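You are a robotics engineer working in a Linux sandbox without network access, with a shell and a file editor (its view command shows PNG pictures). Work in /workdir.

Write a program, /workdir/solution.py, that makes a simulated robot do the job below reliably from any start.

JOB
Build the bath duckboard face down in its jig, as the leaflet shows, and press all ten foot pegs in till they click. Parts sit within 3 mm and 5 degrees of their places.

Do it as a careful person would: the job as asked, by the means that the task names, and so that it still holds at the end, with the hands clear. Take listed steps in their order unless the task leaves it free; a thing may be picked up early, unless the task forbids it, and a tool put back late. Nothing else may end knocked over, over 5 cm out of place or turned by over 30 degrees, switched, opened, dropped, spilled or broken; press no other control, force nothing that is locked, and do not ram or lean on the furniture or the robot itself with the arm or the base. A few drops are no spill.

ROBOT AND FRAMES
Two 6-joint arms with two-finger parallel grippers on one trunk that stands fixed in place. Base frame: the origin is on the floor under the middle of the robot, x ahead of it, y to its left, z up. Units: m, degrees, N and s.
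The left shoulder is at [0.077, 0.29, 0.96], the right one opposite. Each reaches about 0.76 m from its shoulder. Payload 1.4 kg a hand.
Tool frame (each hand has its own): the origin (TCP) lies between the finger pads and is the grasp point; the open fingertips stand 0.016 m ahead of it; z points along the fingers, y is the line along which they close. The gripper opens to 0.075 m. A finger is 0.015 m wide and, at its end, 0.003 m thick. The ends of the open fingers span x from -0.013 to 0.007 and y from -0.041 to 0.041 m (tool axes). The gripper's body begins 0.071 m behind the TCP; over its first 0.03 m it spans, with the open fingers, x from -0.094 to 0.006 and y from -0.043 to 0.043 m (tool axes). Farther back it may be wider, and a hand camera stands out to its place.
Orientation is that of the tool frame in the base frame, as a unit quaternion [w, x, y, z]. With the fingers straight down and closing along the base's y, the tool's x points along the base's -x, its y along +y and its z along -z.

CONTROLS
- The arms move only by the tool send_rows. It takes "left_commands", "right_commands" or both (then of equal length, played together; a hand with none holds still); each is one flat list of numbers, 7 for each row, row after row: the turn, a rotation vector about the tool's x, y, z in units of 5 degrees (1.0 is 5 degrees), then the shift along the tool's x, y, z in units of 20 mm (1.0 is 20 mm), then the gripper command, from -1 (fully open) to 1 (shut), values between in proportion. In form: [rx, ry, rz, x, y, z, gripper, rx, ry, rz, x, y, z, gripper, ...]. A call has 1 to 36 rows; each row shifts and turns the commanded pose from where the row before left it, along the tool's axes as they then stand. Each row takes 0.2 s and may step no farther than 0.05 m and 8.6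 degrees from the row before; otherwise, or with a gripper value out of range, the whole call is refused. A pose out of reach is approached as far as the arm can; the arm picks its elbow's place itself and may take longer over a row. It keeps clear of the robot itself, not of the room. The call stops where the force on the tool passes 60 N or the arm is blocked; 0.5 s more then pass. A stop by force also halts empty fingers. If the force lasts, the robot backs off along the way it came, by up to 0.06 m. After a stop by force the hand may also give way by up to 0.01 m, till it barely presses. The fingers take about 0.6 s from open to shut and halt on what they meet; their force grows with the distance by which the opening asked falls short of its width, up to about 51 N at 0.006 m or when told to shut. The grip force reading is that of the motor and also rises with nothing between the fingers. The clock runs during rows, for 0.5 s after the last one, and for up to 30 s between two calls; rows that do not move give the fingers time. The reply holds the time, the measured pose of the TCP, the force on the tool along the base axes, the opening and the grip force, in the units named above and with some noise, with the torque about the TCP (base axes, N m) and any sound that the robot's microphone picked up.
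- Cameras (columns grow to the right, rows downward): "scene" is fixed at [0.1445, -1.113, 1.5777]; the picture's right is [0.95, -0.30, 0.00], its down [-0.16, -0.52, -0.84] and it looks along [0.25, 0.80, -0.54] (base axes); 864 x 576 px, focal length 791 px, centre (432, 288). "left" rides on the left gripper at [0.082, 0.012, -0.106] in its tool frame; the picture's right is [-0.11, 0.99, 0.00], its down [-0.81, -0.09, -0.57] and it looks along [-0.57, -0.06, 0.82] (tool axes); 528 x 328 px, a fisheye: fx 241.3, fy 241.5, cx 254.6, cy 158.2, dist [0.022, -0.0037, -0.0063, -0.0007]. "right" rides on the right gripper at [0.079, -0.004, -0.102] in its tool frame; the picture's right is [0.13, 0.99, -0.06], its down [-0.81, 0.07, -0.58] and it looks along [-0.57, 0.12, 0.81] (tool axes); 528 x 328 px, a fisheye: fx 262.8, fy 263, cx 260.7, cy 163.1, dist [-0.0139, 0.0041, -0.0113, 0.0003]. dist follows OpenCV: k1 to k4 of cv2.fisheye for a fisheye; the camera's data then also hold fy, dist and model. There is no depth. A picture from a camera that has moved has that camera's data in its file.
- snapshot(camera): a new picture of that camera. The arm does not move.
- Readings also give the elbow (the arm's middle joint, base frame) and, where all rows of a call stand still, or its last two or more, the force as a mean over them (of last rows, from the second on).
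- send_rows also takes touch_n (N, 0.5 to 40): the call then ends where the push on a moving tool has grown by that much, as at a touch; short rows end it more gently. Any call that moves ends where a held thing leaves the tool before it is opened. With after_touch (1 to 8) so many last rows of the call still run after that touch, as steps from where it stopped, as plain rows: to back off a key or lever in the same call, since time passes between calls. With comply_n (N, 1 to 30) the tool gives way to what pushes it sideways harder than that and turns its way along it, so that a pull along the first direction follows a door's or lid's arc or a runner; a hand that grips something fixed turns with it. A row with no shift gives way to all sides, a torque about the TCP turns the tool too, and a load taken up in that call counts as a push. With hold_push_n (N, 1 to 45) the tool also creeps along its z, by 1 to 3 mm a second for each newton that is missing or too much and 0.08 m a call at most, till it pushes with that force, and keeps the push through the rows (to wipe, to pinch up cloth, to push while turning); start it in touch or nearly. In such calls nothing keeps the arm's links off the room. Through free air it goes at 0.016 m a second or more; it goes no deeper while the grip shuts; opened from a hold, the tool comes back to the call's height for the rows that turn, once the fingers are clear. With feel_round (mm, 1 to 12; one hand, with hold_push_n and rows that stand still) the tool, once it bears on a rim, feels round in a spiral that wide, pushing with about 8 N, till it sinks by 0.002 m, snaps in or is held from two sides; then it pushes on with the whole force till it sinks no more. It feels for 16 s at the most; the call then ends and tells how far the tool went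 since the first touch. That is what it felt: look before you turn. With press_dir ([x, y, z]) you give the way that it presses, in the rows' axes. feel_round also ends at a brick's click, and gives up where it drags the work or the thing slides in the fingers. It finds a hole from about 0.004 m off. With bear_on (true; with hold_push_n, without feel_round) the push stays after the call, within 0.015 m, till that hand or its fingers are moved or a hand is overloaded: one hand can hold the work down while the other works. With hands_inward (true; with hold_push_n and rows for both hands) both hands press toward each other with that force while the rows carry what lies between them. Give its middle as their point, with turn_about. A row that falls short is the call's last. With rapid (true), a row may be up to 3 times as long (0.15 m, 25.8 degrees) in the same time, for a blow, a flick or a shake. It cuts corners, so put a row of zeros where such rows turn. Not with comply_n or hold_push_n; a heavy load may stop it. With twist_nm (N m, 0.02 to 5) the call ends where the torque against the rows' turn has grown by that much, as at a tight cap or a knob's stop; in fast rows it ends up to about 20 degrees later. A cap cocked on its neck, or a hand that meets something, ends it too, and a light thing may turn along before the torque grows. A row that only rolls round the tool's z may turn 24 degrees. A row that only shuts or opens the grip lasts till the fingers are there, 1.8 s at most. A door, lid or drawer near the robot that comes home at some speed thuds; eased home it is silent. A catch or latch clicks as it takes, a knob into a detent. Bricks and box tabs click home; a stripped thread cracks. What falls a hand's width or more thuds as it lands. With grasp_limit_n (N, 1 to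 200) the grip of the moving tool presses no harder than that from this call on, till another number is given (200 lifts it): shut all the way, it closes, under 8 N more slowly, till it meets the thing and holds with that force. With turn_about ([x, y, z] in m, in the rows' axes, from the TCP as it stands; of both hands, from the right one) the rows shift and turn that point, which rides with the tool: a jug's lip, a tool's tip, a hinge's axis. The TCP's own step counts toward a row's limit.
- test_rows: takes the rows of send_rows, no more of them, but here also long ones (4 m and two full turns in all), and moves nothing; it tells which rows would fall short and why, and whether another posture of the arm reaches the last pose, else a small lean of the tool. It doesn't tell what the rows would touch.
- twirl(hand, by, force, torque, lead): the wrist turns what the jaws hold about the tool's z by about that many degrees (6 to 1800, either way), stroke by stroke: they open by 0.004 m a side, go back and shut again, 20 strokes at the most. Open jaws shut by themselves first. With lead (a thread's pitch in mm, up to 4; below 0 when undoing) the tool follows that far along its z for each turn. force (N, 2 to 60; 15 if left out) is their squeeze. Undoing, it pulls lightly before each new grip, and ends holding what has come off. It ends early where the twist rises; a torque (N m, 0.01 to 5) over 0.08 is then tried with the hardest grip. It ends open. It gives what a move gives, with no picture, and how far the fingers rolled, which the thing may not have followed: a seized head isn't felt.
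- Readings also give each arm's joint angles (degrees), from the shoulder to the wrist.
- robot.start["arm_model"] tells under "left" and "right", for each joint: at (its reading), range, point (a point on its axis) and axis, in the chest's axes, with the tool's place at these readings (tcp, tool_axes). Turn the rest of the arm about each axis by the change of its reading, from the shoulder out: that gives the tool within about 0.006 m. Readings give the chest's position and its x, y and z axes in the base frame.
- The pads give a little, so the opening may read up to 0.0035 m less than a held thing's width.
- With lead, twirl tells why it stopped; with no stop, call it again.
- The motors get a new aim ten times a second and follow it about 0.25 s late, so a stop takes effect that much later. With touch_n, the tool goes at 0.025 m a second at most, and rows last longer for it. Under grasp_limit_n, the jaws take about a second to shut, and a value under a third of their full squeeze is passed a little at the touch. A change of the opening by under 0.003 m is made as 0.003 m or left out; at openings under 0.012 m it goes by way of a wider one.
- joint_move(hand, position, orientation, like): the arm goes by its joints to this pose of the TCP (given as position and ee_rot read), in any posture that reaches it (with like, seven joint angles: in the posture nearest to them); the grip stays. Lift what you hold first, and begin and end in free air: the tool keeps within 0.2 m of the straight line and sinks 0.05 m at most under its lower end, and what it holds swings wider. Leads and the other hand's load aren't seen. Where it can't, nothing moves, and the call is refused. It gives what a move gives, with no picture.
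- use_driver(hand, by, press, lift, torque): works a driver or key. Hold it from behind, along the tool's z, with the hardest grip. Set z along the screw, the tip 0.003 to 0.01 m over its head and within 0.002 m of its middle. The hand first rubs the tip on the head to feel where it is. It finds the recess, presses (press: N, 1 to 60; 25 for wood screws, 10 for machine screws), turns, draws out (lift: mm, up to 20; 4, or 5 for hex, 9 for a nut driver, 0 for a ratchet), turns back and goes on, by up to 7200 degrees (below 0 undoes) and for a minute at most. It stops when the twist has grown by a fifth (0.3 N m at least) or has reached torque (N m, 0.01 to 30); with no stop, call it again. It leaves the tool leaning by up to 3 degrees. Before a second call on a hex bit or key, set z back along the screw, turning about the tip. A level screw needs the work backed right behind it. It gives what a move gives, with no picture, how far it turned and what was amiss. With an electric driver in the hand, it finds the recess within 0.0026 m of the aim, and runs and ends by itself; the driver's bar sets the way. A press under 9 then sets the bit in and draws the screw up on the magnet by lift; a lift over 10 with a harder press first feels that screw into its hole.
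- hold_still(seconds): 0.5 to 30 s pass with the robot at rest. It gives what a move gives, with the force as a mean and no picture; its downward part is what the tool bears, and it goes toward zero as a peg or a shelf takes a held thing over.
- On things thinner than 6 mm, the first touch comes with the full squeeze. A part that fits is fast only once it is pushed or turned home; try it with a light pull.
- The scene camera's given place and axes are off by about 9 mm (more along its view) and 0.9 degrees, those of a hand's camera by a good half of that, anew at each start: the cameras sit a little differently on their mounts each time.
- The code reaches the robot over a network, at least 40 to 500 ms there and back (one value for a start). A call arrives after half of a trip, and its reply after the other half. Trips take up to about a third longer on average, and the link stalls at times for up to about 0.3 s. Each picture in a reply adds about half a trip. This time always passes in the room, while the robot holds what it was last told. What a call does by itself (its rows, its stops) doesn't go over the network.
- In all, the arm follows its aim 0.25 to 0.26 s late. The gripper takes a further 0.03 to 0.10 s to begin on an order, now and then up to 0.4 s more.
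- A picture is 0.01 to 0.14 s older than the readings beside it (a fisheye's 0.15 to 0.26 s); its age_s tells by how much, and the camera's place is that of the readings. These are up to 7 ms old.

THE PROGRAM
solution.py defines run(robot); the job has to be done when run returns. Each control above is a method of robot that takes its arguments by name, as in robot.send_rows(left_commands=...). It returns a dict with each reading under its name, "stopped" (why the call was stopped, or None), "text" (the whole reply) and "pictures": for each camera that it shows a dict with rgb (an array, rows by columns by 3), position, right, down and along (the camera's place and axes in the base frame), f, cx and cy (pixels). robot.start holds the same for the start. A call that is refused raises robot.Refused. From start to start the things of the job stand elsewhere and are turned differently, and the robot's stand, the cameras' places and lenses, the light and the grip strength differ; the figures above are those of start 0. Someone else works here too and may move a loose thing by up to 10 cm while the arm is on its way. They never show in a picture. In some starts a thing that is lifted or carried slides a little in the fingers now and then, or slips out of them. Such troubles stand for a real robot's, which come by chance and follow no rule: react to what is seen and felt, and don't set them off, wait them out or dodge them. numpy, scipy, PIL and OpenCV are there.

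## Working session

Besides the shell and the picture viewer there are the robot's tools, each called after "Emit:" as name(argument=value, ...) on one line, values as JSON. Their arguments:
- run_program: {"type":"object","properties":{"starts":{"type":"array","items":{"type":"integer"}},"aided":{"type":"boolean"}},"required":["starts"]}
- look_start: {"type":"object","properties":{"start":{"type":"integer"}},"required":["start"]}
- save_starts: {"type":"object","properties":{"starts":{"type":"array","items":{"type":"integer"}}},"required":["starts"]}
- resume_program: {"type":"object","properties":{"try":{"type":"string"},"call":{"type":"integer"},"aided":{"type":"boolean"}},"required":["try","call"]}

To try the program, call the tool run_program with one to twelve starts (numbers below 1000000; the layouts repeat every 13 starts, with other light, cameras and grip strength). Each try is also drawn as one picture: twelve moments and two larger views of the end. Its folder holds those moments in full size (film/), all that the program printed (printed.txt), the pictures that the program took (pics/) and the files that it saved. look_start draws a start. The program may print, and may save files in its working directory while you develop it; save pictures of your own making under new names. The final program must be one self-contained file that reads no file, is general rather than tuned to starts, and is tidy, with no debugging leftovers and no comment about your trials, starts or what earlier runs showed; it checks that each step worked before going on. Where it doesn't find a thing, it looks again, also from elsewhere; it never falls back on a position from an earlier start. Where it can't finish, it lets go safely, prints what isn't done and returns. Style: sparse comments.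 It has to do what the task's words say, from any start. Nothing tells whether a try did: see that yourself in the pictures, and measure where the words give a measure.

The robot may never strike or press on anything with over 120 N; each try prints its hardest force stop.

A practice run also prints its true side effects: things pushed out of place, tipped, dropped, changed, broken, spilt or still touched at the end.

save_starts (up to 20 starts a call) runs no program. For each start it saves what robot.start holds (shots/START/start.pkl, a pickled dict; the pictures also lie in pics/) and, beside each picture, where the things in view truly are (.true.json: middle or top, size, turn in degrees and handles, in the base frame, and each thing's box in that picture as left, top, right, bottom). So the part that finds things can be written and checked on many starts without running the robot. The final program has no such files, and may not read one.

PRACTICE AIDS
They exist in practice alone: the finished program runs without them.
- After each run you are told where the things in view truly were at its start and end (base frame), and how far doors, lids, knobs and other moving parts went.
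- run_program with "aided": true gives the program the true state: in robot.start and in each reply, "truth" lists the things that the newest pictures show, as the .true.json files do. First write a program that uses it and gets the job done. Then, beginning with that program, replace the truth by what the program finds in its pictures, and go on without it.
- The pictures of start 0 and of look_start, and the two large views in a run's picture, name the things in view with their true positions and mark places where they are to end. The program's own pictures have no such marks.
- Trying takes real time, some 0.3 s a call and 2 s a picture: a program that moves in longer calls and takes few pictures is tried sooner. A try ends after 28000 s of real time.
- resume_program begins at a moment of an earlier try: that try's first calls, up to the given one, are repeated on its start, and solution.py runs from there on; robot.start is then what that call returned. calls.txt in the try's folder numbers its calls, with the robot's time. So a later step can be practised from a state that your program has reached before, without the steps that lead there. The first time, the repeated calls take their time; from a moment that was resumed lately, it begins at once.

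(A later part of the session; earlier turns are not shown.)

```bash
cd /workdir && cat src/pegs.py src/main.py
```

```text
Hop = collections.namedtuple("Hop", "peg arm grasp opening goal")
ANGLES, HOLDS = 72, 74
TILTS = np.arange(-35, 61, 5) * DEG
LEANS = np.arange(-24, 25, 8) * DEG
Pinch = collections.namedtuple("Pinch", "along low opening lengthwise drawback")
PINCHES = [Pinch(0.0, 0.0, 0.032, False, 0.0),  # round the head
           Pinch(0.011, 0.001, 0.046, True, 2.0),  # from head to tip
           Pinch(0.015, 0.003, 0.020, False, 1.5),  # round the shank
           Pinch(0.0, 0.012, 0.026, True, 2.0)]  # by the head's faces, above the shank
PINCHED = [1, 6, 0.1, 2, 0.5, 2]
GRIP_DEPTH = 0.002  # how far the fingertips reach past the middle of a head that is to be pressed


def level_frame(T):
    """A level frame at a peg's head that turns with a lying peg."""
    return pose(about(2, 0 if stance(T) else np.arctan2(-T[1, 2], -T[0, 2])), apply(T, HEAD))


def peg_grasps(T, scale, cramped):
    """Sets of tool poses round a peg, each with its opening, its costs and the holds that result.

    A hold is the peg's angle in the fingers in steps of 5 degrees; in the last two they close along it.
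    """
    frame, tip, way = level_frame(T), -T[:3, 2], stance(T)
    cramped = cramped and not way
    for along, low, opening, lengthwise, drawback in PINCHES[:1 if way else 4 if cramped else 2]:
        yaw, tilt, lean, aside = choices(np.arange(0, 360, 10 if way else 15 if cramped else 90) * DEG, TILTS,
                                         [0] if way else LEANS, [0, -0.004, 0.004] if cramped else [0])
        R = frame[:3, :3] @ tool_axes(yaw, tilt, lean)
        local = tip @ R
        skew = np.abs(np.arcsin(np.minimum(np.abs(local[:, 1]), 1)) / DEG - 90 * lengthwise)
        angle = np.arctan2(local[:, 0], local[:, 2]) / DEG
        ahead = (np.abs(angle) < 63) & (not lengthwise)
        keep = (skew < 40) & (~ahead | ((skew < 10) & (along == 0)))
        back = np.where(ahead & (way == 0), GRIP_DEPTH - (local @ (fingertips(0) - PADS).T).max(1), along)
        middle = frame[:3, 3] + np.outer(back, tip) + np.outer(aside, frame[:3, 1])
        poses = tips_at(R, middle, frame[2, 3] + (-GRIP_DEPTH if way else low - scale * HEAD_R), opening)
        costs = (drawback + (lean / (12 * DEG)) ** 2 + (skew / 20) ** 2 + 50 * np.abs(aside) + 0.3 * (tilt / (30 * DEG) - 0.6) ** 2
                 + (np.maximum(tilt / DEG - (50 if way else 40), 0) / 6) ** 2)
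        holds = np.where(lengthwise, ANGLES + (local[:, 1] > 0), np.round(angle / 5).astype(int) % ANGLES)
        yield poses[keep], opening, costs[keep], holds[keep]


class Pegger(Builder):
    """Brings the pegs to their holes and presses them home."""

    def __init__(self, robot):
        super().__init__(robot)
        self.home, self.clicked, self.presses = {}, 0, collections.Counter()
        self.sweep = None

    @property
    def tip(self):
        return -PEG_L * self.scale * UP

    def sockets(self):
        return [(bar, hole * self.scale) for bar in self.all_of("batten") if self.in_jig(bar) for hole in BATTEN_HOLES]

    def mouth(self, index):
        bar, hole = self.sockets()[index]
        return apply(bar.T, hole)

    def open_sockets(self):
        return [k for k in range(len(self.sockets())) if k not in self.home]

    def socket_of(self, peg):
        """The number of the hole in which a peg stands, or None."""
        return next((k for k in self.open_sockets() if stance(peg.T) > 0 and norm((peg.place - self.mouth(k))[:2]) < 0.007
                     and apply(peg.T, self.tip)[2] < self.mouth(k)[2] - 0.003), None)

    def loose_pegs(self):
        return [peg for peg in self.all_of("peg") if peg not in self.home.values()]

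    def note_pegs(self, view, focus=np.inf):
        """Adds the pegs that a view shows; those near its focus count as seen well."""
        if not any(self.refit(view, block, [0.2, 0.2, 1.5, 3, 3, 0.5]) or len(trace(view, block.shape, block.T)[0]) < 40
                   for block in self.all_of("block")):
            self.note_block(view)
        shape, mouths = PegShape(self.scale), map(self.mouth, self.open_sockets())
        for found in find_pegs(view, shape, self.level, self.all_of("jig", "block", "slat", "batten"), mouths):
            if not any(same_peg(view, peg.T, found.T) for peg in self.all_of("peg")):
                peg = Thing("peg", shape, found.T)
                peg.doubt = 1.5 * inv(found.information)
                peg.sure = (stance(peg.T) > 0 and found.count >= 24) or norm((peg.place - focus)[:2]) < 0.04
                note("found peg", "ULD"[1 - stance(peg.T)], apply(peg.T, HEAD) * 1000, -peg.T[:3, 2], found.support, found.count)
                self.things.append(peg)

    def inspect(self, point, distance=0.17):
        """Looks closely at a spot and notes anew what lies there."""
        point = np.minimum(point, [1, 1, self.level + 0.03])
        self.forget([peg for peg in self.loose_pegs() if norm((peg.place - point)[:2]) < 0.03])
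        self.note_pegs(self.look_at(self.nearest(point), point, distance), point)

    def views_of(self, kind):
        for x, y in ((0.04, 0), (0, -0.08), (0.11, 0), (0, 0.08), (-0.08, 0)):
            for point in [apply(thing.T, [x, y, 0]) for thing in self.all_of(kind)]:
                with contextlib.suppress(Failure):
                    yield self.look_at(self.nearest(point), point, 0.25 if kind == "block" else 0.2)

    def survey_pegs(self):
        """Makes sure of the pegs that are known; while there is none, looks ever farther afield."""
        while not self.loose_pegs() or not all(peg.sure for peg in self.loose_pegs()):
            if self.loose_pegs():
                self.inspect(apply(next(peg for peg in self.loose_pegs() if not peg.sure).T, 2 * HEAD))
                continue
            self.sweep = self.sweep or itertools.chain(self.views_of("block"), self.overviews(), self.views_of("jig"),
                                                       self.views(), self.views_of("block"), self.views())
            if not (view := next(self.sweep, None)):
                return
            self.note_pegs(view)

    def peg_lay_bys(self):
        """Poses for a lying peg on the free table between the arms."""
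        spots = np.c_[(*choices([0.29, 0.26, 0.33], [-0.08, 0.08, 0.0], [self.level - MAT + HEAD_R * self.scale]),)]
        fixed = [thing for thing in self.things if thing.kind != "peg"]
        room = np.minimum(*(np.minimum(clearance(shift(spots), np.zeros((1, 4)), things, 0) - enough, 0)
                            for things, enough in ((fixed, 0.069), (self.things, 0.04))))
        return [lying(spot, yaw * DEG, self.scale) for spot in spots[np.argsort(-room, kind="stable")[:2]] for yaw in range(0, 360, 15)]

    def posture(self, arm, poses):
        q = arm.motors(poses)
        return strain(arm, poses) + 0.1 * q[..., 4] ** 2 + 0.05 * q[..., 5] ** 2

    def grip_costs(self, arm, T, real):
        """For each hold, the cost of the best hand round a peg at this pose, and that hand's pose and opening."""
        table, best = np.full(HOLDS, np.inf), {}
        floor = min(apply(T, HEAD)[2] - HEAD_R, self.level) - 0.004
        skip = [] if real else self.loose_pegs()
        for poses, opening, costs, holds in peg_grasps(T, self.scale, real):
            costs = costs + self.posture(arm, poses) + real * self.reluctance(T, holds)
            able = np.flatnonzero(np.isfinite(costs))
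            costs[able] += crowding(self.gap(poses[able], opening, skip, floor) + 0.0015, 0.0055) * 2
            for k in able:
                if costs[k] < table[holds[k]]:
                    table[holds[k]], best[holds[k]] = costs[k], (inv(level_frame(T)) @ poses[k], opening)
        return table, best

    def next_hop(self):
        """Shares the pegs out among the holes; returns the first carry of the cheapest route, by way of lay-bys or not."""
        pegs, lay_bys, empty = self.loose_pegs(), self.peg_lay_bys(), self.open_sockets()
        stations = [peg.T for peg in pegs] + lay_bys + [shift(self.mouth(k) + HEAD_H * self.scale * UP) for k in empty]
        first, last = len(pegs), len(pegs) + len(lay_bys)
        grips = [[self.grip_costs(arm, T, k < first) for k, T in enumerate(stations)] for arm in self.arms]
        takes = np.array([[table for table, _ in row] for row in grips])

        def hop(source, costs, goal):
            side, hold = np.unravel_index(costs.argmin(), costs.shape)
            return Hop(pegs[source], self.arms[side], *grips[side][source][1][hold], goal)

        for source, peg in enumerate(pegs):
            if self.socket_of(peg) is not None and np.isfinite(takes[:, source].min()):
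                return hop(source, takes[:, source], self.socket_of(peg))
        puts = takes.copy()
        puts[:, first:last, :ANGLES] = np.min([np.roll(takes[:, first:last, :ANGLES], k, 2) + 0.2 * k * k for k in range(-4, 5)], 0)
        puts[:, :first] = takes[:, last:] = np.inf
        puts[:, last:] += [[30 * self.presses[k]] for k in empty]
        carries = takes[:, :, None] + puts[:, None] + 4
        hops = carries.min((0, 3))
        routes = csgraph.shortest_path(hops)
        totals = np.minimum(routes[:first, last:], 1000)
        # The arms press least hard at the far holes, so these come first, while the parts can still give.
        far = [100 * max(norm((self.mouth(k) - BASES[self.nearest(self.mouth(k)).side])[:2]), 0.55) for k in empty]
        source, socket = min(zip(*linear_sum_assignment(totals)), key=lambda pair: (totals - far)[pair])
        note("routes", [totals[pair] for pair in zip(*linear_sum_assignment(totals))])
        if totals[source, socket] == 1000:
            self.forget(pegs)
            raise Failure("no peg is within reach")
        target = (hops[source] + routes[:, last + socket]).argmin()
        return hop(source, carries[:, source, target], (lay_bys + empty)[target - first])

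    def see_peg(self, view, peg):
        """Makes sure of a peg's place, unless something stands in the way."""
        others = [thing for thing in self.all_of("jig", "block", "slat", "batten", "peg") if thing is not peg]
        if self.socket_of(peg) is not None:
            self.see_standing(view, peg, self.socket_of(peg))
        elif stance(peg.T) or len(trace(view, peg.shape, peg.T, others)[0]) > 0.7 * len(trace(view, peg.shape, peg.T)[0]) > 18:
            if not self.refit(view, peg, peg.doubt + covariance([2, 2, 0, 1.5, 1.5, 1.5]), 0.55):
                raise Failure("the peg is not where it was")

    def see_standing(self, view, peg, index):
        """Finds how far a peg sticks out of its hole."""
        self.refit(view, self.sockets()[index][0], [0.2, 0.1, 0.2, 0.5, 0.5, 0.3])
        peg.T = shift(self.mouth(index) + (HEAD_H + 0.005) * UP)
        if not self.refit(view, peg, [2, 2, 0.1, 0.7, 0.7, 5], 0.55):
            raise Failure("the peg is not in its hole")

    def take_peg(self, arm, peg, grasp, opening):
        def over(height):
            return shift(height * UP) @ level_frame(peg.T) @ grasp

        arm.opening = opening
        self.travel(arm, over(0.03))
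        self.see_peg(self.look(arm), peg)
        arm.settle(over(0.014 if stance(peg.T) > 0 else 0.02))
        arm.slide(over(0 if stance(peg.T) > 0 else -0.004))
        note("at grasp", six(inv(over(0)) @ arm.T) * U6, "dz", (arm.T - over(0))[2, 3] * 1000)
        if norm((arm.T - over(0))[:3, 3]) > 0.012:
            raise Failure("the hand did not get to the peg")
        arm.grip(0)
        note("closed", arm.width * 1000)
        if arm.width < 0.002:
            raise Failure("the fingers did not close on the peg")
        local = inv(arm.T) @ peg.T
        lengthwise = arm.width > 0.022 or 0.0058 < arm.width < 0.011
        axis = unit(local[:3, 2] * ([0, 1, 0] if lengthwise else [1, 0, 1]) + [1e-6, 0, 0])
        across = unit(np.cross([0, 1, 0], axis))
        R = np.c_[across, np.cross(axis, across), axis]
        pivot = self.tip / 2 if arm.width > 0.022 else HEAD
        arm.held, arm.hold = peg, pose(R, apply(local, pivot) * [1, 0, 1] - R @ pivot)
        note("hold", apply(arm.hold, HEAD) * 1000, np.arctan2(-arm.hold[0, 2], -arm.hold[2, 2]) / DEG)

    def put_axes(self, arm, T, pivot, leans, floor):
        """The best tool axes that bring the held peg to a pose, leant about a point of it if need be."""
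        roll, lean = choices(np.arange(0, 360, 5) * DEG, np.array(leans) * DEG)
        poses = T @ shift(pivot) @ pose(about(2, roll) @ about(1, lean), np.zeros(3)) @ shift(-pivot) @ inv(arm.hold)
        costs = self.posture(arm, poses) + (lean / (6 * DEG)) ** 2 + (poses[:, 2, 1] / 0.25) ** 2
        best, cost = cheapest(costs, lambda some: crowding(self.gap(poses[some], arm.width + 0.008, [arm.held], floor), 0.004))
        if best is None:
            raise Failure("the peg cannot be put there as it is held")
        note("put", cost, "tilt", -np.arcsin(poses[best, 2, 0]) / DEG, "lean", lean[best] / DEG, "q", arm.motors(poses[best]) / DEG)
        return poses[best]

    def lay_peg(self, arm, T):
        peg, floor = arm.held, self.level - MAT
        tool = self.put_axes(arm, T, HEAD, range(-90, 91, 5), floor - 0.008)
        lowest = min(apply(tool @ arm.hold, self.tip)[2], apply(tool, hand_balls(arm.width)[:, :3])[:, 2].min(), floor)
        tool = shift((floor - lowest) * UP) @ tool
        self.travel(arm, shift(0.02 * UP) @ tool)
        arm.slide(shift(-0.002 * UP) @ tool)
        peg.T, arm.held = arm.T @ arm.hold, None
        note("laid", (arm.T - tool)[:3, 3] * 1000, apply(peg.T, HEAD) * 1000, -peg.T[:3, 2])
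        arm.grip(arm.width + 0.004)
        arm.grip(arm.width + 0.006)
        arm.lift(0.03)
        self.inspect(apply(peg.T, 2 * HEAD))

    def insert(self, arm, index):
        """Sets the held peg's shank into a hole, trying where the hole most likely is after each miss."""
        peg, bar = arm.held, self.sockets()[index][0]

        def plan():
            home = shift(self.mouth(index) + (HEAD_H + 0.002) * UP)
            R = self.put_axes(arm, home, self.tip, range(-6, 7, 2), self.level)[:3, :3]
            return R, about(2, arm.motors(pose(R, self.mouth(index)))[0])

        def over(offset, height):
            return pose(R, self.mouth(index) + axes @ [*offset, height] - R @ apply(arm.hold, self.tip))

        def miss():
            return (apply(arm.T @ arm.hold, self.tip) - self.mouth(index)) @ axes

        for _ in self.till_jig_shows():
            R, axes = plan()
            self.travel(arm, over((0, 0), 0.03))
            self.refit(self.see_held(arm, PINCHED), bar, [0.2, 0.1, 0.2, 0.5, 0.5, 0.3])
        note("hold", apply(arm.hold, HEAD) * 1000, np.arctan2(-arm.hold[0, 2], -arm.hold[2, 2]) / DEG)
        R, axes = plan()
        spots = np.mgrid[-18:19, -8:9].transpose(1, 2, 0) * 0.0005
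        chance, drift = 1 / (1 + ((spots / [0.003, 0.0013]) ** 2).sum(2)) ** 2, np.array([0.001, 0.0])
        for attempt in range(14):
            aim = spots.reshape(-1, 2)[ndimage.gaussian_filter(chance, 2).argmax()]
            arm.settle(over(aim - drift, 0.007))
            if attempt % 4 == 0:
                self.refit(self.see_held(arm, [0.5, 1.5, 0.1, 0.5, 0.3, 0.5], PINCHED), bar, [0.1, 0.1, 0.1, 0.5, 0.5, 0.3])
                note("hold", apply(arm.hold, HEAD) * 1000, np.arctan2(-arm.hold[0, 2], -arm.hold[2, 2]) / DEG)
            above = miss()
            arm.slide(over(aim - drift, -0.008))
            landed = miss()
            note("try", aim * 1000, drift * 1000, "above", above * 1000, "landed", landed * 1000)
            if landed[2] < -0.0015:
                arm.bear(over(landed[:2], -0.006), [3, 5, 7, 7, 7], 1.2)
                note("deeper", miss() * 1000)
                if miss()[2] < -0.006:
                    return
            # A tip that misses skids outward, so the hole is nowhere along its track.
            track = np.linspace([min(landed[0], aim[0]), landed[1]], landed[:2], 6)
            chance *= 1 - 0.9 * np.exp(-(norm(spots[:, :, None] - track, axis=3).min(2) / 0.0015) ** 4)
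            drift[1] += 0.6 * np.clip(landed[1] - aim[1], -0.003, 0.003)
            arm.lift(0.007)
        raise Failure("the peg did not go into its hole")

    def press(self, arm, index):
        """Presses the held peg ever harder till it clicks, twisting it to and fro so that it does not bind."""
        peg, arm.held, before = arm.held, None, arm.clicks
        top = (arm.T @ arm.hold)[:3, 3]
        twist = about(2, 12 * DEG * np.sin(np.arange(1, 13) * np.pi / 6))
        poses = pose(twist, [*top[:2], self.mouth(index)[2] + HEAD_H + 0.002]) @ shift(-top) @ arm.T
        self.presses[index] += 1
        for force in (15, 19, 22, 24, 24, 27, 27, 31):
            arm.bear(poses, np.full(len(poses), force), 1.0)
            note("push", force, ((arm.T @ arm.hold)[:3, 3] - self.mouth(index) - HEAD_H * UP) @ about(2, arm.q[0]) * 1000, arm.reply[arm.side + "_force"] @ about(2, arm.q[0]), true("peg", top), arm.clicks - before)
            if arm.clicks > before:
                break
        arm.bear(poses[-1], force * np.array([1, 1, 0.55, 0.3, 0.1, 0.03]))
        peg.T = arm.T @ arm.hold
        note("eased", (peg.place - self.mouth(index) - HEAD_H * UP) * 1000)
        if arm.clicks == before and self.refit(self.look(arm), peg, [2, 10, 0.1, 3, 0.5, 5], 0.7) and self.socket_of(peg) is None:
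            arm.held, arm.hold = peg, inv(arm.T) @ peg.T
            raise Failure("the peg is not in its hole")
        peg.T = shift(self.mouth(index) + (HEAD_H + 0.005) * UP)
        arm.grip(0.03)
        arm.lift(0.025)

    def release_peg(self, arm, peg):
        """Lays down a peg that is still held, or else just draws the hand back."""
        peg.sure = False
        if arm.held:
            peg.T = arm.T @ arm.hold
        if arm.held and arm.width > 0.002:
            with contextlib.suppress(Failure):
                arm.lift(0.03)
                return self.lay_peg(arm, max(self.peg_lay_bys(), key=lambda T: T[0, 2] - norm(T[:3, 3] - BASES[arm.side])))
        with contextlib.suppress(Failure):
            self.let_go(arm, 0.012)

    def move_peg(self, peg, arm, grasp, opening, goal):
        note("HOP", "ULD"[1 - stance(peg.T)], peg.place * 1000, arm.side, "tilt", -np.arcsin(grasp[2, 0]) / DEG, "lean", np.arcsin(grasp[2, 1]) / DEG, "open", opening * 1000, goal if isinstance(goal, int) else "lay-by")
        source, before, standing = peg.place, arm.clicks, self.socket_of(peg) is not None
        try:
            self.take_peg(arm, peg, grasp, opening)
            if not standing:
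                arm.lift(0.036)
                if not isinstance(goal, int):
                    return self.lay_peg(arm, goal)
                self.insert(arm, goal)
            self.press(arm, goal)
        except Failure as trouble:
            note("FAILED", trouble, arm.width * 1000)
            self.snags.append(source)
            self.release_peg(arm, peg)
        if isinstance(goal, int) and (arm.clicks > before or self.presses[goal] > 4):
            self.home[goal], peg.T, self.sweep = peg, shift(self.mouth(goal) + HEAD_H * self.scale * UP), None
            self.clicked += arm.clicks > before
            checkpoint(self, f"peg{len(self.home)}")

    def press_all(self):
        for view in self.views_of("block"):
            self.note_pegs(view)
            if len(self.all_of("peg")) >= len(self.sockets()):
                break
        for _ in range(60):
            if not self.open_sockets():
                return
            self.seek_jig()
            with contextlib.suppress(Failure):
                self.survey_pegs()
                if not self.loose_pegs():
                    return
                self.move_peg(*self.next_hop())


def run(robot):
    job = Pegger(robot)
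    try:
        job.seek_jig()
        for arm in job.arms:
            job.calibrate(arm)
        job.lay_all("slat")
        job.lay_all("batten")
        job.press_all()
    except (Failure, robot.Refused) as trouble:
        print("Stopped:", trouble)
    for arm in job.arms:
        with contextlib.suppress(Failure, robot.Refused):
            if arm.held:
                job.recover(arm)
            job.park(arm)
    missing = {kind: job.seated(kind).count(None) if job.jig else "all" for kind in ("slat", "batten")}
    missing["peg"] = 2 * len(BATTEN_HOLES) - job.clicked
    undone = [f"{count} {kind}(s)" for kind, count in missing.items() if count]
    print("Not in place: " + ", ".join(undone) if undone else "The duckboard is built, and all ten pegs have clicked.")
```

```bash
cd /workdir && cat src/job.py
```

```text
Carry = collections.namedtuple("Carry", "cost grasp rest arm bar")
GRIPPED, SLIPPED = [1.5, 3, 1.5, 2, 2, 2], [4, 10, 2, 6, 1, 4]
LEAD = np.array([0.03, 0.03, 0.03, 0.005, 0.005, 0.005])


def bar_grasps(flip, tilt, along):
    return tips_at(tool_axes(flip, tilt), np.outer(along, [1, 0, 0]), -0.011, 0)


def on_edge(bar, roll):
    """A bar's poses, in its own frame, when it is rolled up on one long edge."""
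    _, half, height = bar.shape.boxes[0, 3:] * [1, 1, 2]
    rise = half * np.abs(np.sin(roll)) + height * (np.cos(roll) - 1)
    return pose(about(0, roll), np.stack([0 * roll, -0.7 * height * np.sin(roll), rise], -1))


def flank(bar):
    """The frame of the face that a quarter turn toward the right way up brings to the top."""
    _, half, depth = bar.shape.boxes[0, 3:]
    return pose(about(0, -np.pi / 2), [0, half, -depth])


class Builder(Bench):
    """Lays the slats and battens."""

    def __init__(self, robot):
        super().__init__(robot)
        self.snags = []

    def seats(self, kind):
        s = self.scale
        if kind == "slat":
            return [self.jig.T @ shift(s * np.array([0, k * PITCH, SLAT[2]])) for k in range(-2, 3)]
        top = SLAT[2] + BATTEN[2] - NOTCH
        return [self.jig.T @ pose(about(2, np.pi / 2), s * np.array([k * SPAN, 0, top])) for k in (-1, 1)]

    def seated(self, kind):
        """The bar that lies in each seat, or None."""
        def sits(bar, seat):
            T = inv(seat) @ bar.T
            return not bar.face and norm(T[:2, 3]) < 0.003 and T[2, 3] + 0.1 * abs(T[2, 0]) < 0.0026 and abs(T[1, 0]) < 0.03
        return [next((bar for bar in self.all_of(kind) if sits(bar, seat)), None) for seat in self.seats(kind)]

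    def loose(self, kind):
        return [bar for bar in self.all_of(kind) if bar not in self.seated(kind)]

    def note_bars(self, view):
        for kind, found in find_bars(view, self.scale, self.level + np.array([0.013] if view.dist is None else [0.013, 0.035])):
            bar = Thing(kind, bar_shape(self.scale, kind), found.T)
            if view.dist is None and self.in_jig(bar):
                bar.T[:3, 3] = view.on_level(bar.place, self.seats(kind)[0][2, 3] + 0.006)
            if bar.place[0] < 0.72 and not any(same_bar(bar.T, other.T) for other in self.all_of("slat", "batten")):
                note("found", kind, bar.place * 1000, yaw_of(bar.T) / DEG, found.support)
                self.things.append(bar)

    def note_block(self, view):
        found = find_block(view.without(self.lumps_of("jig", "slat")), self.level, self.scale)
        note("block", found.support, found.count, found.T[:3, 3] * 1000, yaw_of(found.T) / DEG)
        if found.support > 0.68 and found.count > 32:
            T = pose(about(2, wrap(yaw_of(found.T), np.pi)), view.on_level(found.T[:3, 3], self.level + BLOCK[2] * self.scale))
            self.forget(self.all_of("block"))
            self.things.append(Thing("block", drilled_shape(self.scale, BLOCK, []), T))

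    def lacking(self, kind):
        return len(self.all_of(kind)) < len(self.seats(kind))

    def plain_bar(self, view, kind, least):
        """A missing bar that shows no holes in this view, or None."""
        if self.lacking(kind):
            found, face = find_plain_bar(view, kind, self.scale, self.level + 0.02, self.lumps_of(kind, "batten", "block"))
            note("plain", kind, face, found.support, found.T[:3, 3] * 1000, yaw_of(found.T) / DEG)
            if found.support > least and 0.2 < found.T[0, 3] < 0.72:
                return Thing(kind, bar_shape(self.scale, kind, face), found.T, face)
        return None

    def inspect_bar(self, bar):
        """Looks down on what seems to be a bar, and notes what is there."""
        self.forget([other for other in self.loose("slat") + self.loose("batten") if same_bar(bar.T, other.T)])
        with contextlib.suppress(Failure):
            view = self.look_at(self.nearest(bar.place), bar.place, 0.27, wrap(yaw_of(bar.T) + np.pi / 2, np.pi))
            self.note_bars(view)
            self.things += filter(None, [self.plain_bar(view, bar.kind, 0.72)])

    def look_over(self, bars, spread):
        """Makes sure from above how some bars lie, and forgets those that are not there."""
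        for _ in range(3):
            if not bars:
                return
            middle = np.mean([bar.place for bar in bars], 0)
            view = self.look_at(min(self.arms, key=lambda arm: norm(arm.T[:3, 3] - middle)), middle, 0.22)
            shown = [bar for bar in bars if len(trace(view, bar.shape, bar.T)[0]) > 35]
            for bar in shown:
                if not self.refit(view, bar, spread, 0.5):
                    self.forget([bar])
                self.see_face(view, bar)
            bars = [bar for bar in bars if bar not in shown]

    def survey(self, kind):
        """Finds the loose bars anew, till one of this kind is among them."""
        self.forget(self.loose("slat") + self.loose("batten"))
        for number, view in enumerate(self.views()):
            self.note_bars(view)
            if not self.all_of("block"):
                self.note_block(view)
            if bar := self.plain_bar(view, kind, 0.55):
                self.inspect_bar(bar)
            if (not self.lacking(kind) or (number and self.loose(kind))) and (self.all_of("block") or number > 7):
                break
        if self.lacking(kind) and not self.loose(kind):
            raise Failure(f"no {kind} was found")
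        with contextlib.suppress(Failure):
            self.look_over([bar for bar in self.loose(kind) if self.in_jig(bar)], [3, 1, 1.5, 5, 5, 6])

    def snags_at(self, T):
        return sum(norm(T[:3, 3] - spot) < 0.03 for spot in self.snags)

    def reluctance(self, T, keys):
        """Costs that grow with each failure at a place, and differ by key so that something else is tried."""
        snags = self.snags_at(T)
        return snags * (snags + 0.75 + 0.75 * np.sin(1000 * snags * keys))

    def plan_carry(self, arm, bar, start, seat, rolls, lean):
        """The best way from a pose to a seat, with the tool in the bar's frame and the bar in the seat's."""
        width, floor = 2 * bar.shape.boxes[0, 4], self.level - MAT - 0.002
        flip, tilt, along, end, roll = choices([0, np.pi], np.arange(-25, 46, 5) * DEG, np.arange(-0.08, 0.081, 0.01),
                                               [0, np.pi], np.array(rolls) * DEG)
        holds, rests = bar_grasps(flip, tilt, along), spin(end) @ on_edge(bar, roll)
        grasps = shift(-0.006 * abs(lean) * UP) @ on_edge(bar, lean) @ holds
        takes, puts = start @ grasps, seat @ rests @ holds
        costs = (strain(arm, takes) + strain(arm, puts) + (np.abs(along) / 0.04 - 1.25 * bool(bar.face)) ** 2
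                 + (tilt / (30 * DEG)) ** 2 + (np.maximum(tilt / DEG - 35, 0) / 8) ** 2 + np.abs(roll) / (4 * DEG)
                 + abs(lean) / DEG + self.reluctance(start, flip + 50 * along))
        best, cost = cheapest(costs, lambda some: crowding(self.gap(takes[some], width + 0.006, [bar], floor))
                              + crowding(self.gap(puts[some], width + 0.003, [bar], floor)))
        return Carry(cost, grasps[best or 0], rests[best or 0], arm, bar)

    def best_carry(self, bar, start, seat, rolls=range(-24, 25, 4)):
        """The better arm's carry; the hand leans sideways only to a bar that it cannot reach otherwise."""
        for leans in ([0], [-8, 8], [-16, 16]):
            best = min((self.plan_carry(arm, bar, start, seat, rolls, lean * DEG) for arm in self.arms for lean in leans),
                       key=lambda carry: carry.cost)
            if np.isfinite(best.cost):
                break
        return best

    def lay_bys(self, bar):
        """Poses for a bar on the free table between the arms."""
        spots = [pose(about(2, yaw * DEG), [x, y, self.level - MAT])
                 for x, y, yaw in itertools.product((0.33, 0.28), (0.0, 0.1, -0.1), (90, 70, 110))]
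        balls = np.c_[np.linspace(-0.12, 0.12, 13), np.zeros((13, 2)), np.full(13, 0.035)]
        others = [thing for thing in self.things if thing is not bar]
        return [shift(2 * bar.shape.boxes[0, 5] * UP) @ T for T in spots if clearance(T, balls, others, 0) > 0]

    def approach(self, arm, bar, grasp):
        """Stops above a bar and makes sure of its place, and of which face is up."""
        width = 2 * bar.shape.boxes[0, 4]
        arm.opening = max(np.arange(0.018, 0.005, -0.002) + width,
                          key=lambda opening: min(self.gap(bar.T @ grasp, opening, [bar], 0), (opening - width) / 2))
        self.travel(arm, shift(0.033 * UP) @ bar.T @ grasp)
        least = 0.6 if self.snags_at(bar.T) > 1 else 0.76
        for _ in range(3):
            view = self.look(arm)
            if not (self.refit(view, bar, [3, 1.5, 2, 5, 5, 4], 0.8) or self.refit(view, bar, [8, 3, 3, 8, 8, 6], least, 3000)):
                raise Failure("it is not where it was")
            if norm((bar.T @ grasp - arm.T)[:2, 3]) < 0.004 and norm(six(inv(arm.T) @ bar.T @ grasp)[:3]) < 3 * DEG:
                break
            arm.settle(shift(0.025 * UP) @ bar.T @ grasp)
        self.see_face(view, bar)

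    def see_face(self, view, bar):
        if bar.face != 1:
            bar.face = 2 * int(upside_down(view, bar.kind, bar.T, self.scale))
            bar.shape = bar_shape(self.scale, bar.kind, bar.face)

    def take_bar(self, arm, bar, grasp):
        arm.glide(bar.T @ shift(0.016 * UP) @ grasp, bar.T @ grasp)
        note("at grasp", six(inv(bar.T @ grasp) @ arm.T) * U6, "open", arm.opening * 1000)
        arm.grip(0)
        note("closed", arm.width * 1000, 2000 * bar.shape.boxes[0, 4])
        if not -0.006 < arm.width - 2 * bar.shape.boxes[0, 4] < 0.003:
            raise Failure("the fingers did not close on it")
        arm.held, arm.hold = bar, inv(arm.T) @ bar.T @ on_edge(bar, np.arctan(grasp[2, 1] / grasp[1, 1]))

    def plan_handover(self, giver, taker, gripped):
        """Where one hand is to hold a bar out, and the other's grasp on it."""
        back, balls = shift(-0.06 * UP), hand_balls(0.05)
        along = gripped[0, 3] - np.copysign([0.09, 0.11], gripped[0, 3])
        grasps = bar_grasps(*choices([0, np.pi], np.arange(-15, 31, 15) * DEG, along))
        apart = np.array([(norm(apply(grasp, balls[:, :3])[:, None] - apply(gripped, balls[:, :3]), axis=2)
                           - balls[:, 3] - balls[:, 3:]).min() for grasp in grasps])
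        k, yaw, roll, x, y = choices(np.flatnonzero(apart > 0.02), np.arange(0, 360, 15) * DEG, np.arange(-90, 91, 15) * DEG,
                                     [0.36, 0.42], [-0.08, 0, 0.08])
        shows = pose(about(2, yaw) @ about(0, roll), np.c_[x, y, 0 * x + self.level + 0.15])
        hands = [(arm, shows @ grasp @ step) for arm, grasp in ((giver, gripped), (taker, grasps[k])) for step in (np.eye(4), back)]
        costs = sum(strain(arm, poses, 0) + 0.15 * (arm.motors(poses)[:, 4:] ** 2).sum(1) for arm, poses in hands)
        best, cost = cheapest(costs + (4 * grasps[:, 2, 0] ** 2 + (grasps[:, 0, 3] / 0.07) ** 2 + crowding(apart, 0.07))[k],
                              lambda some: sum(crowding(self.gap(poses[some], OPEN) - 0.02, 0.02) for _, poses in hands))
        if best is None:
            raise Failure("it cannot be passed to the other hand")
        note("handover", cost, k[best], apart * 1000, np.array([yaw[best], roll[best]]) / DEG, x[best], y[best], *[arm.motors(poses[best]) / DEG for arm, poses in hands[::2]])
        return shows[best] @ gripped, grasps[k[best]]

    def turn_over(self, giver, bar):
        """Gives a bar that lay on a wrong face a quarter turn, by passing it to the other hand."""
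        taker = self.other(giver)
        self.see_held(giver, GRIPPED, SLIPPED)
        offer, grasp = self.plan_handover(giver, taker, inv(giver.hold @ flank(bar)))
        self.travel(giver, offer)
        turned = Thing(bar.kind, bar_shape(self.scale, bar.kind, bar.face - 1), giver.T @ giver.hold @ flank(bar), bar.face - 1)
        self.things[self.things.index(bar)], taker.opening = turned, 0.055
        try:
            self.travel(taker, turned.T @ shift(0.05 * UP) @ grasp)
            self.refit(self.look(taker), turned, [3, 3, 3, 4, 4, 4], 0.5)
            self.take_bar(taker, turned, grasp)
        finally:
            spare = giver if taker.held else taker
            spare.held = None
            spare.grip(0.05)
            spare.glide(spare.T @ shift(-0.06 * UP), pace=0.01, fade=False)
        self.lay_aside(taker)

    def lay_aside(self, arm):
        spots = [T @ spin(end) for T in self.lay_bys(arm.held) for end in (0, np.pi)]
        if not spots:
            raise Failure("there is no room to lay it down")
        self.set_down(arm, min(spots, key=lambda T: strain(arm, T @ inv(arm.hold))))

    def set_down(self, arm, T):
        self.travel(arm, shift(0.035 * UP) @ T @ inv(arm.hold))
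        arm.glide(shift(-0.002 * UP) @ T @ inv(arm.hold))
        arm.held.T, arm.held = T, None
        arm.grip(arm.width + 0.008)
        arm.glide(arm.T @ shift(-0.025 * UP), fade=False)
        self.let_go(arm, 0)

    def seat_bar(self, arm, bar, index, rest):
        def goal(height):
            return shift(height * UP) @ self.seats(bar.kind)[index] @ rest

        def miss():
            self.belief.loosen_jig(0.0003)
            self.see_held(arm, [0.3, 1, 0.3, 1, 0.5, 1], SLIPPED)
            note("miss", six(inv(goal(0)) @ bar.T) * U6)
            return six(inv(goal(0)) @ bar.T)

        def line_up():
            for _ in range(3):
                arm.settle(goal(0.011) @ inv(arm.hold))
                if 0.1 * abs(miss()[2]) + norm((bar.T - goal(0))[:2, 3]) < 0.002:
                    return

        def sinks_in():
            # A command far below a bar that is held up would shove it outward, so the command keeps near it.
            lead, height = np.zeros(6), -0.002
            for push in (0, 1.5, 1.5, 1.5, 2.5):
                arm.glide(goal(height - 0.003) @ nudge(lead) @ inv(arm.hold), pace=0.002, push=push)
                error, height = miss(), (bar.T - goal(0))[2, 3]
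                if height + max(0.1 * abs(error[1]), 0.0012) < 0.0035:
                    return True
                lead = np.clip(0.6 * lead - error * [0, 0.7, 1.3, 1.3, 1.3, 0], -LEAD, LEAD)
            return False

        for _ in self.till_jig_shows():
            self.travel(arm, goal(0.03) @ inv(arm.hold))
            self.see_held(arm, GRIPPED, SLIPPED)
        for _ in range(3):
            line_up()
            if sinks_in():
                break
        if bar.kind == "slat" and abs(rest[2, 1]) > 0.1:
            # Drawn against the stop at its lower edge, a slat that stands aslant drops in whole.
            arm.glide(goal(0) @ shift([0, -0.018 * rest[2, 1], 0]) @ inv(arm.hold), pace=0.002, push=1.5)
        self.let_go(arm)
        view, left = self.look(arm), bar.T
        bar.T = self.seats(bar.kind)[index] @ spin(yaw_of(rest))
        if not self.refit(view, bar, [1.5, 1, 1, 2, 2, 2], 0.68):
            bar.T = left
            raise Failure("it does not lie in its seat")
        note("LEFT", six(inv(self.seats(bar.kind)[index]) @ bar.T @ pose(about(2, yaw_of(rest)), np.zeros(3))) * U6)

    def recover(self, arm):
        """Puts down what the hand still holds, if need be right where it is, and draws the hand back."""
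        if arm.held and arm.width > 0.003:
            with contextlib.suppress(Failure):
                arm.rise(0.03)
                return self.lay_aside(arm)
        with contextlib.suppress(Failure):
            if arm.held and arm.width > 0.003:
                arm.rise(min(self.level - np.concatenate(Thing("load", arm.held.shape, arm.T @ arm.hold).lumps())[:, 2].min(), 0))
        with contextlib.suppress(Failure):
            self.let_go(arm, 0.012)

    def next_carry(self, kind):
        """The carry to do next, and its seat's number or else the pose of a lay-by."""
        seats, bars = self.seats(kind), self.loose(kind)
        empty = [k for k, bar in enumerate(self.seated(kind)) if not bar]
        index = max(empty, key=lambda k: seats[k][0, 3])
        astray = [bar for bar in bars if self.in_jig(bar)]
        if astray:
            bars = [max(astray, key=lambda bar: bar.place[2])]
            index = min(empty, key=lambda k: norm(seats[k][:3, 3] - bars[0].place))
        options = [(self.best_carry(bar, bar.T, bar.T, [0]) if bar.face else self.best_carry(bar, bar.T, seats[index]), 0, index)
                   for bar in bars]
        if min(carry.cost for carry, _, _ in options) > 4:
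            options += [(self.best_carry(bar, bar.T, T, [0]), 3 + self.best_carry(bar, T, seats[index]).cost, T)
                        for bar in bars for T in self.lay_bys(bar)[:3]]
        carry, onward, goal = min(options, key=lambda option: option[0].cost + option[1])
        note("plan", kind, index, carry.arm.side, carry.cost, onward, "tilt", -np.arcsin(carry.grasp[2, 0]) / DEG, "along", carry.grasp[0, 3], "roll", np.arccos(carry.rest[2, 2]) / DEG, "face", carry.bar.face)
        if not np.isfinite(carry.cost + onward):
            raise Failure(f"no {kind} is within reach")
        return carry, goal

    def move_bar(self, carry, goal):
        _, grasp, rest, arm, bar = carry
        source, face = bar.place, bar.face
        try:
            self.approach(arm, bar, grasp)
            if bar.face != face or bar in self.seated(bar.kind):
                return
            self.take_bar(arm, bar, grasp)
            arm.rise(0.035)
            if bar.face:
                self.turn_over(arm, bar)
            elif isinstance(goal, int):
                self.seat_bar(arm, bar, goal, rest)
            else:
                self.set_down(arm, goal @ rest)
        except Failure as trouble:
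            note("FAILED", trouble, arm.width * 1000)
            self.snags.append(source)
            self.recover(self.other(arm) if self.other(arm).held else arm)
            raise

    def all_seated(self, kind):
        self.look_over(self.seated(kind), [0.3, 0.2, 0.5, 1.5, 1.5, 0.3])
        return all(self.seated(kind))

    def lay_all(self, kind):
        for _ in range(10 + 3 * len(self.seats(kind))):
            self.seek_jig()
            if not all(self.seated(kind)) and not self.loose(kind):
                self.survey(kind)
            try:
                if not all(self.seated(kind)):
                    self.move_bar(*self.next_carry(kind))
                elif self.all_seated(kind):
                    checkpoint(self, kind)
                    return
            except Failure:
                self.forget(self.loose(kind))
        raise Failure(f"not every {kind} is seated")
```

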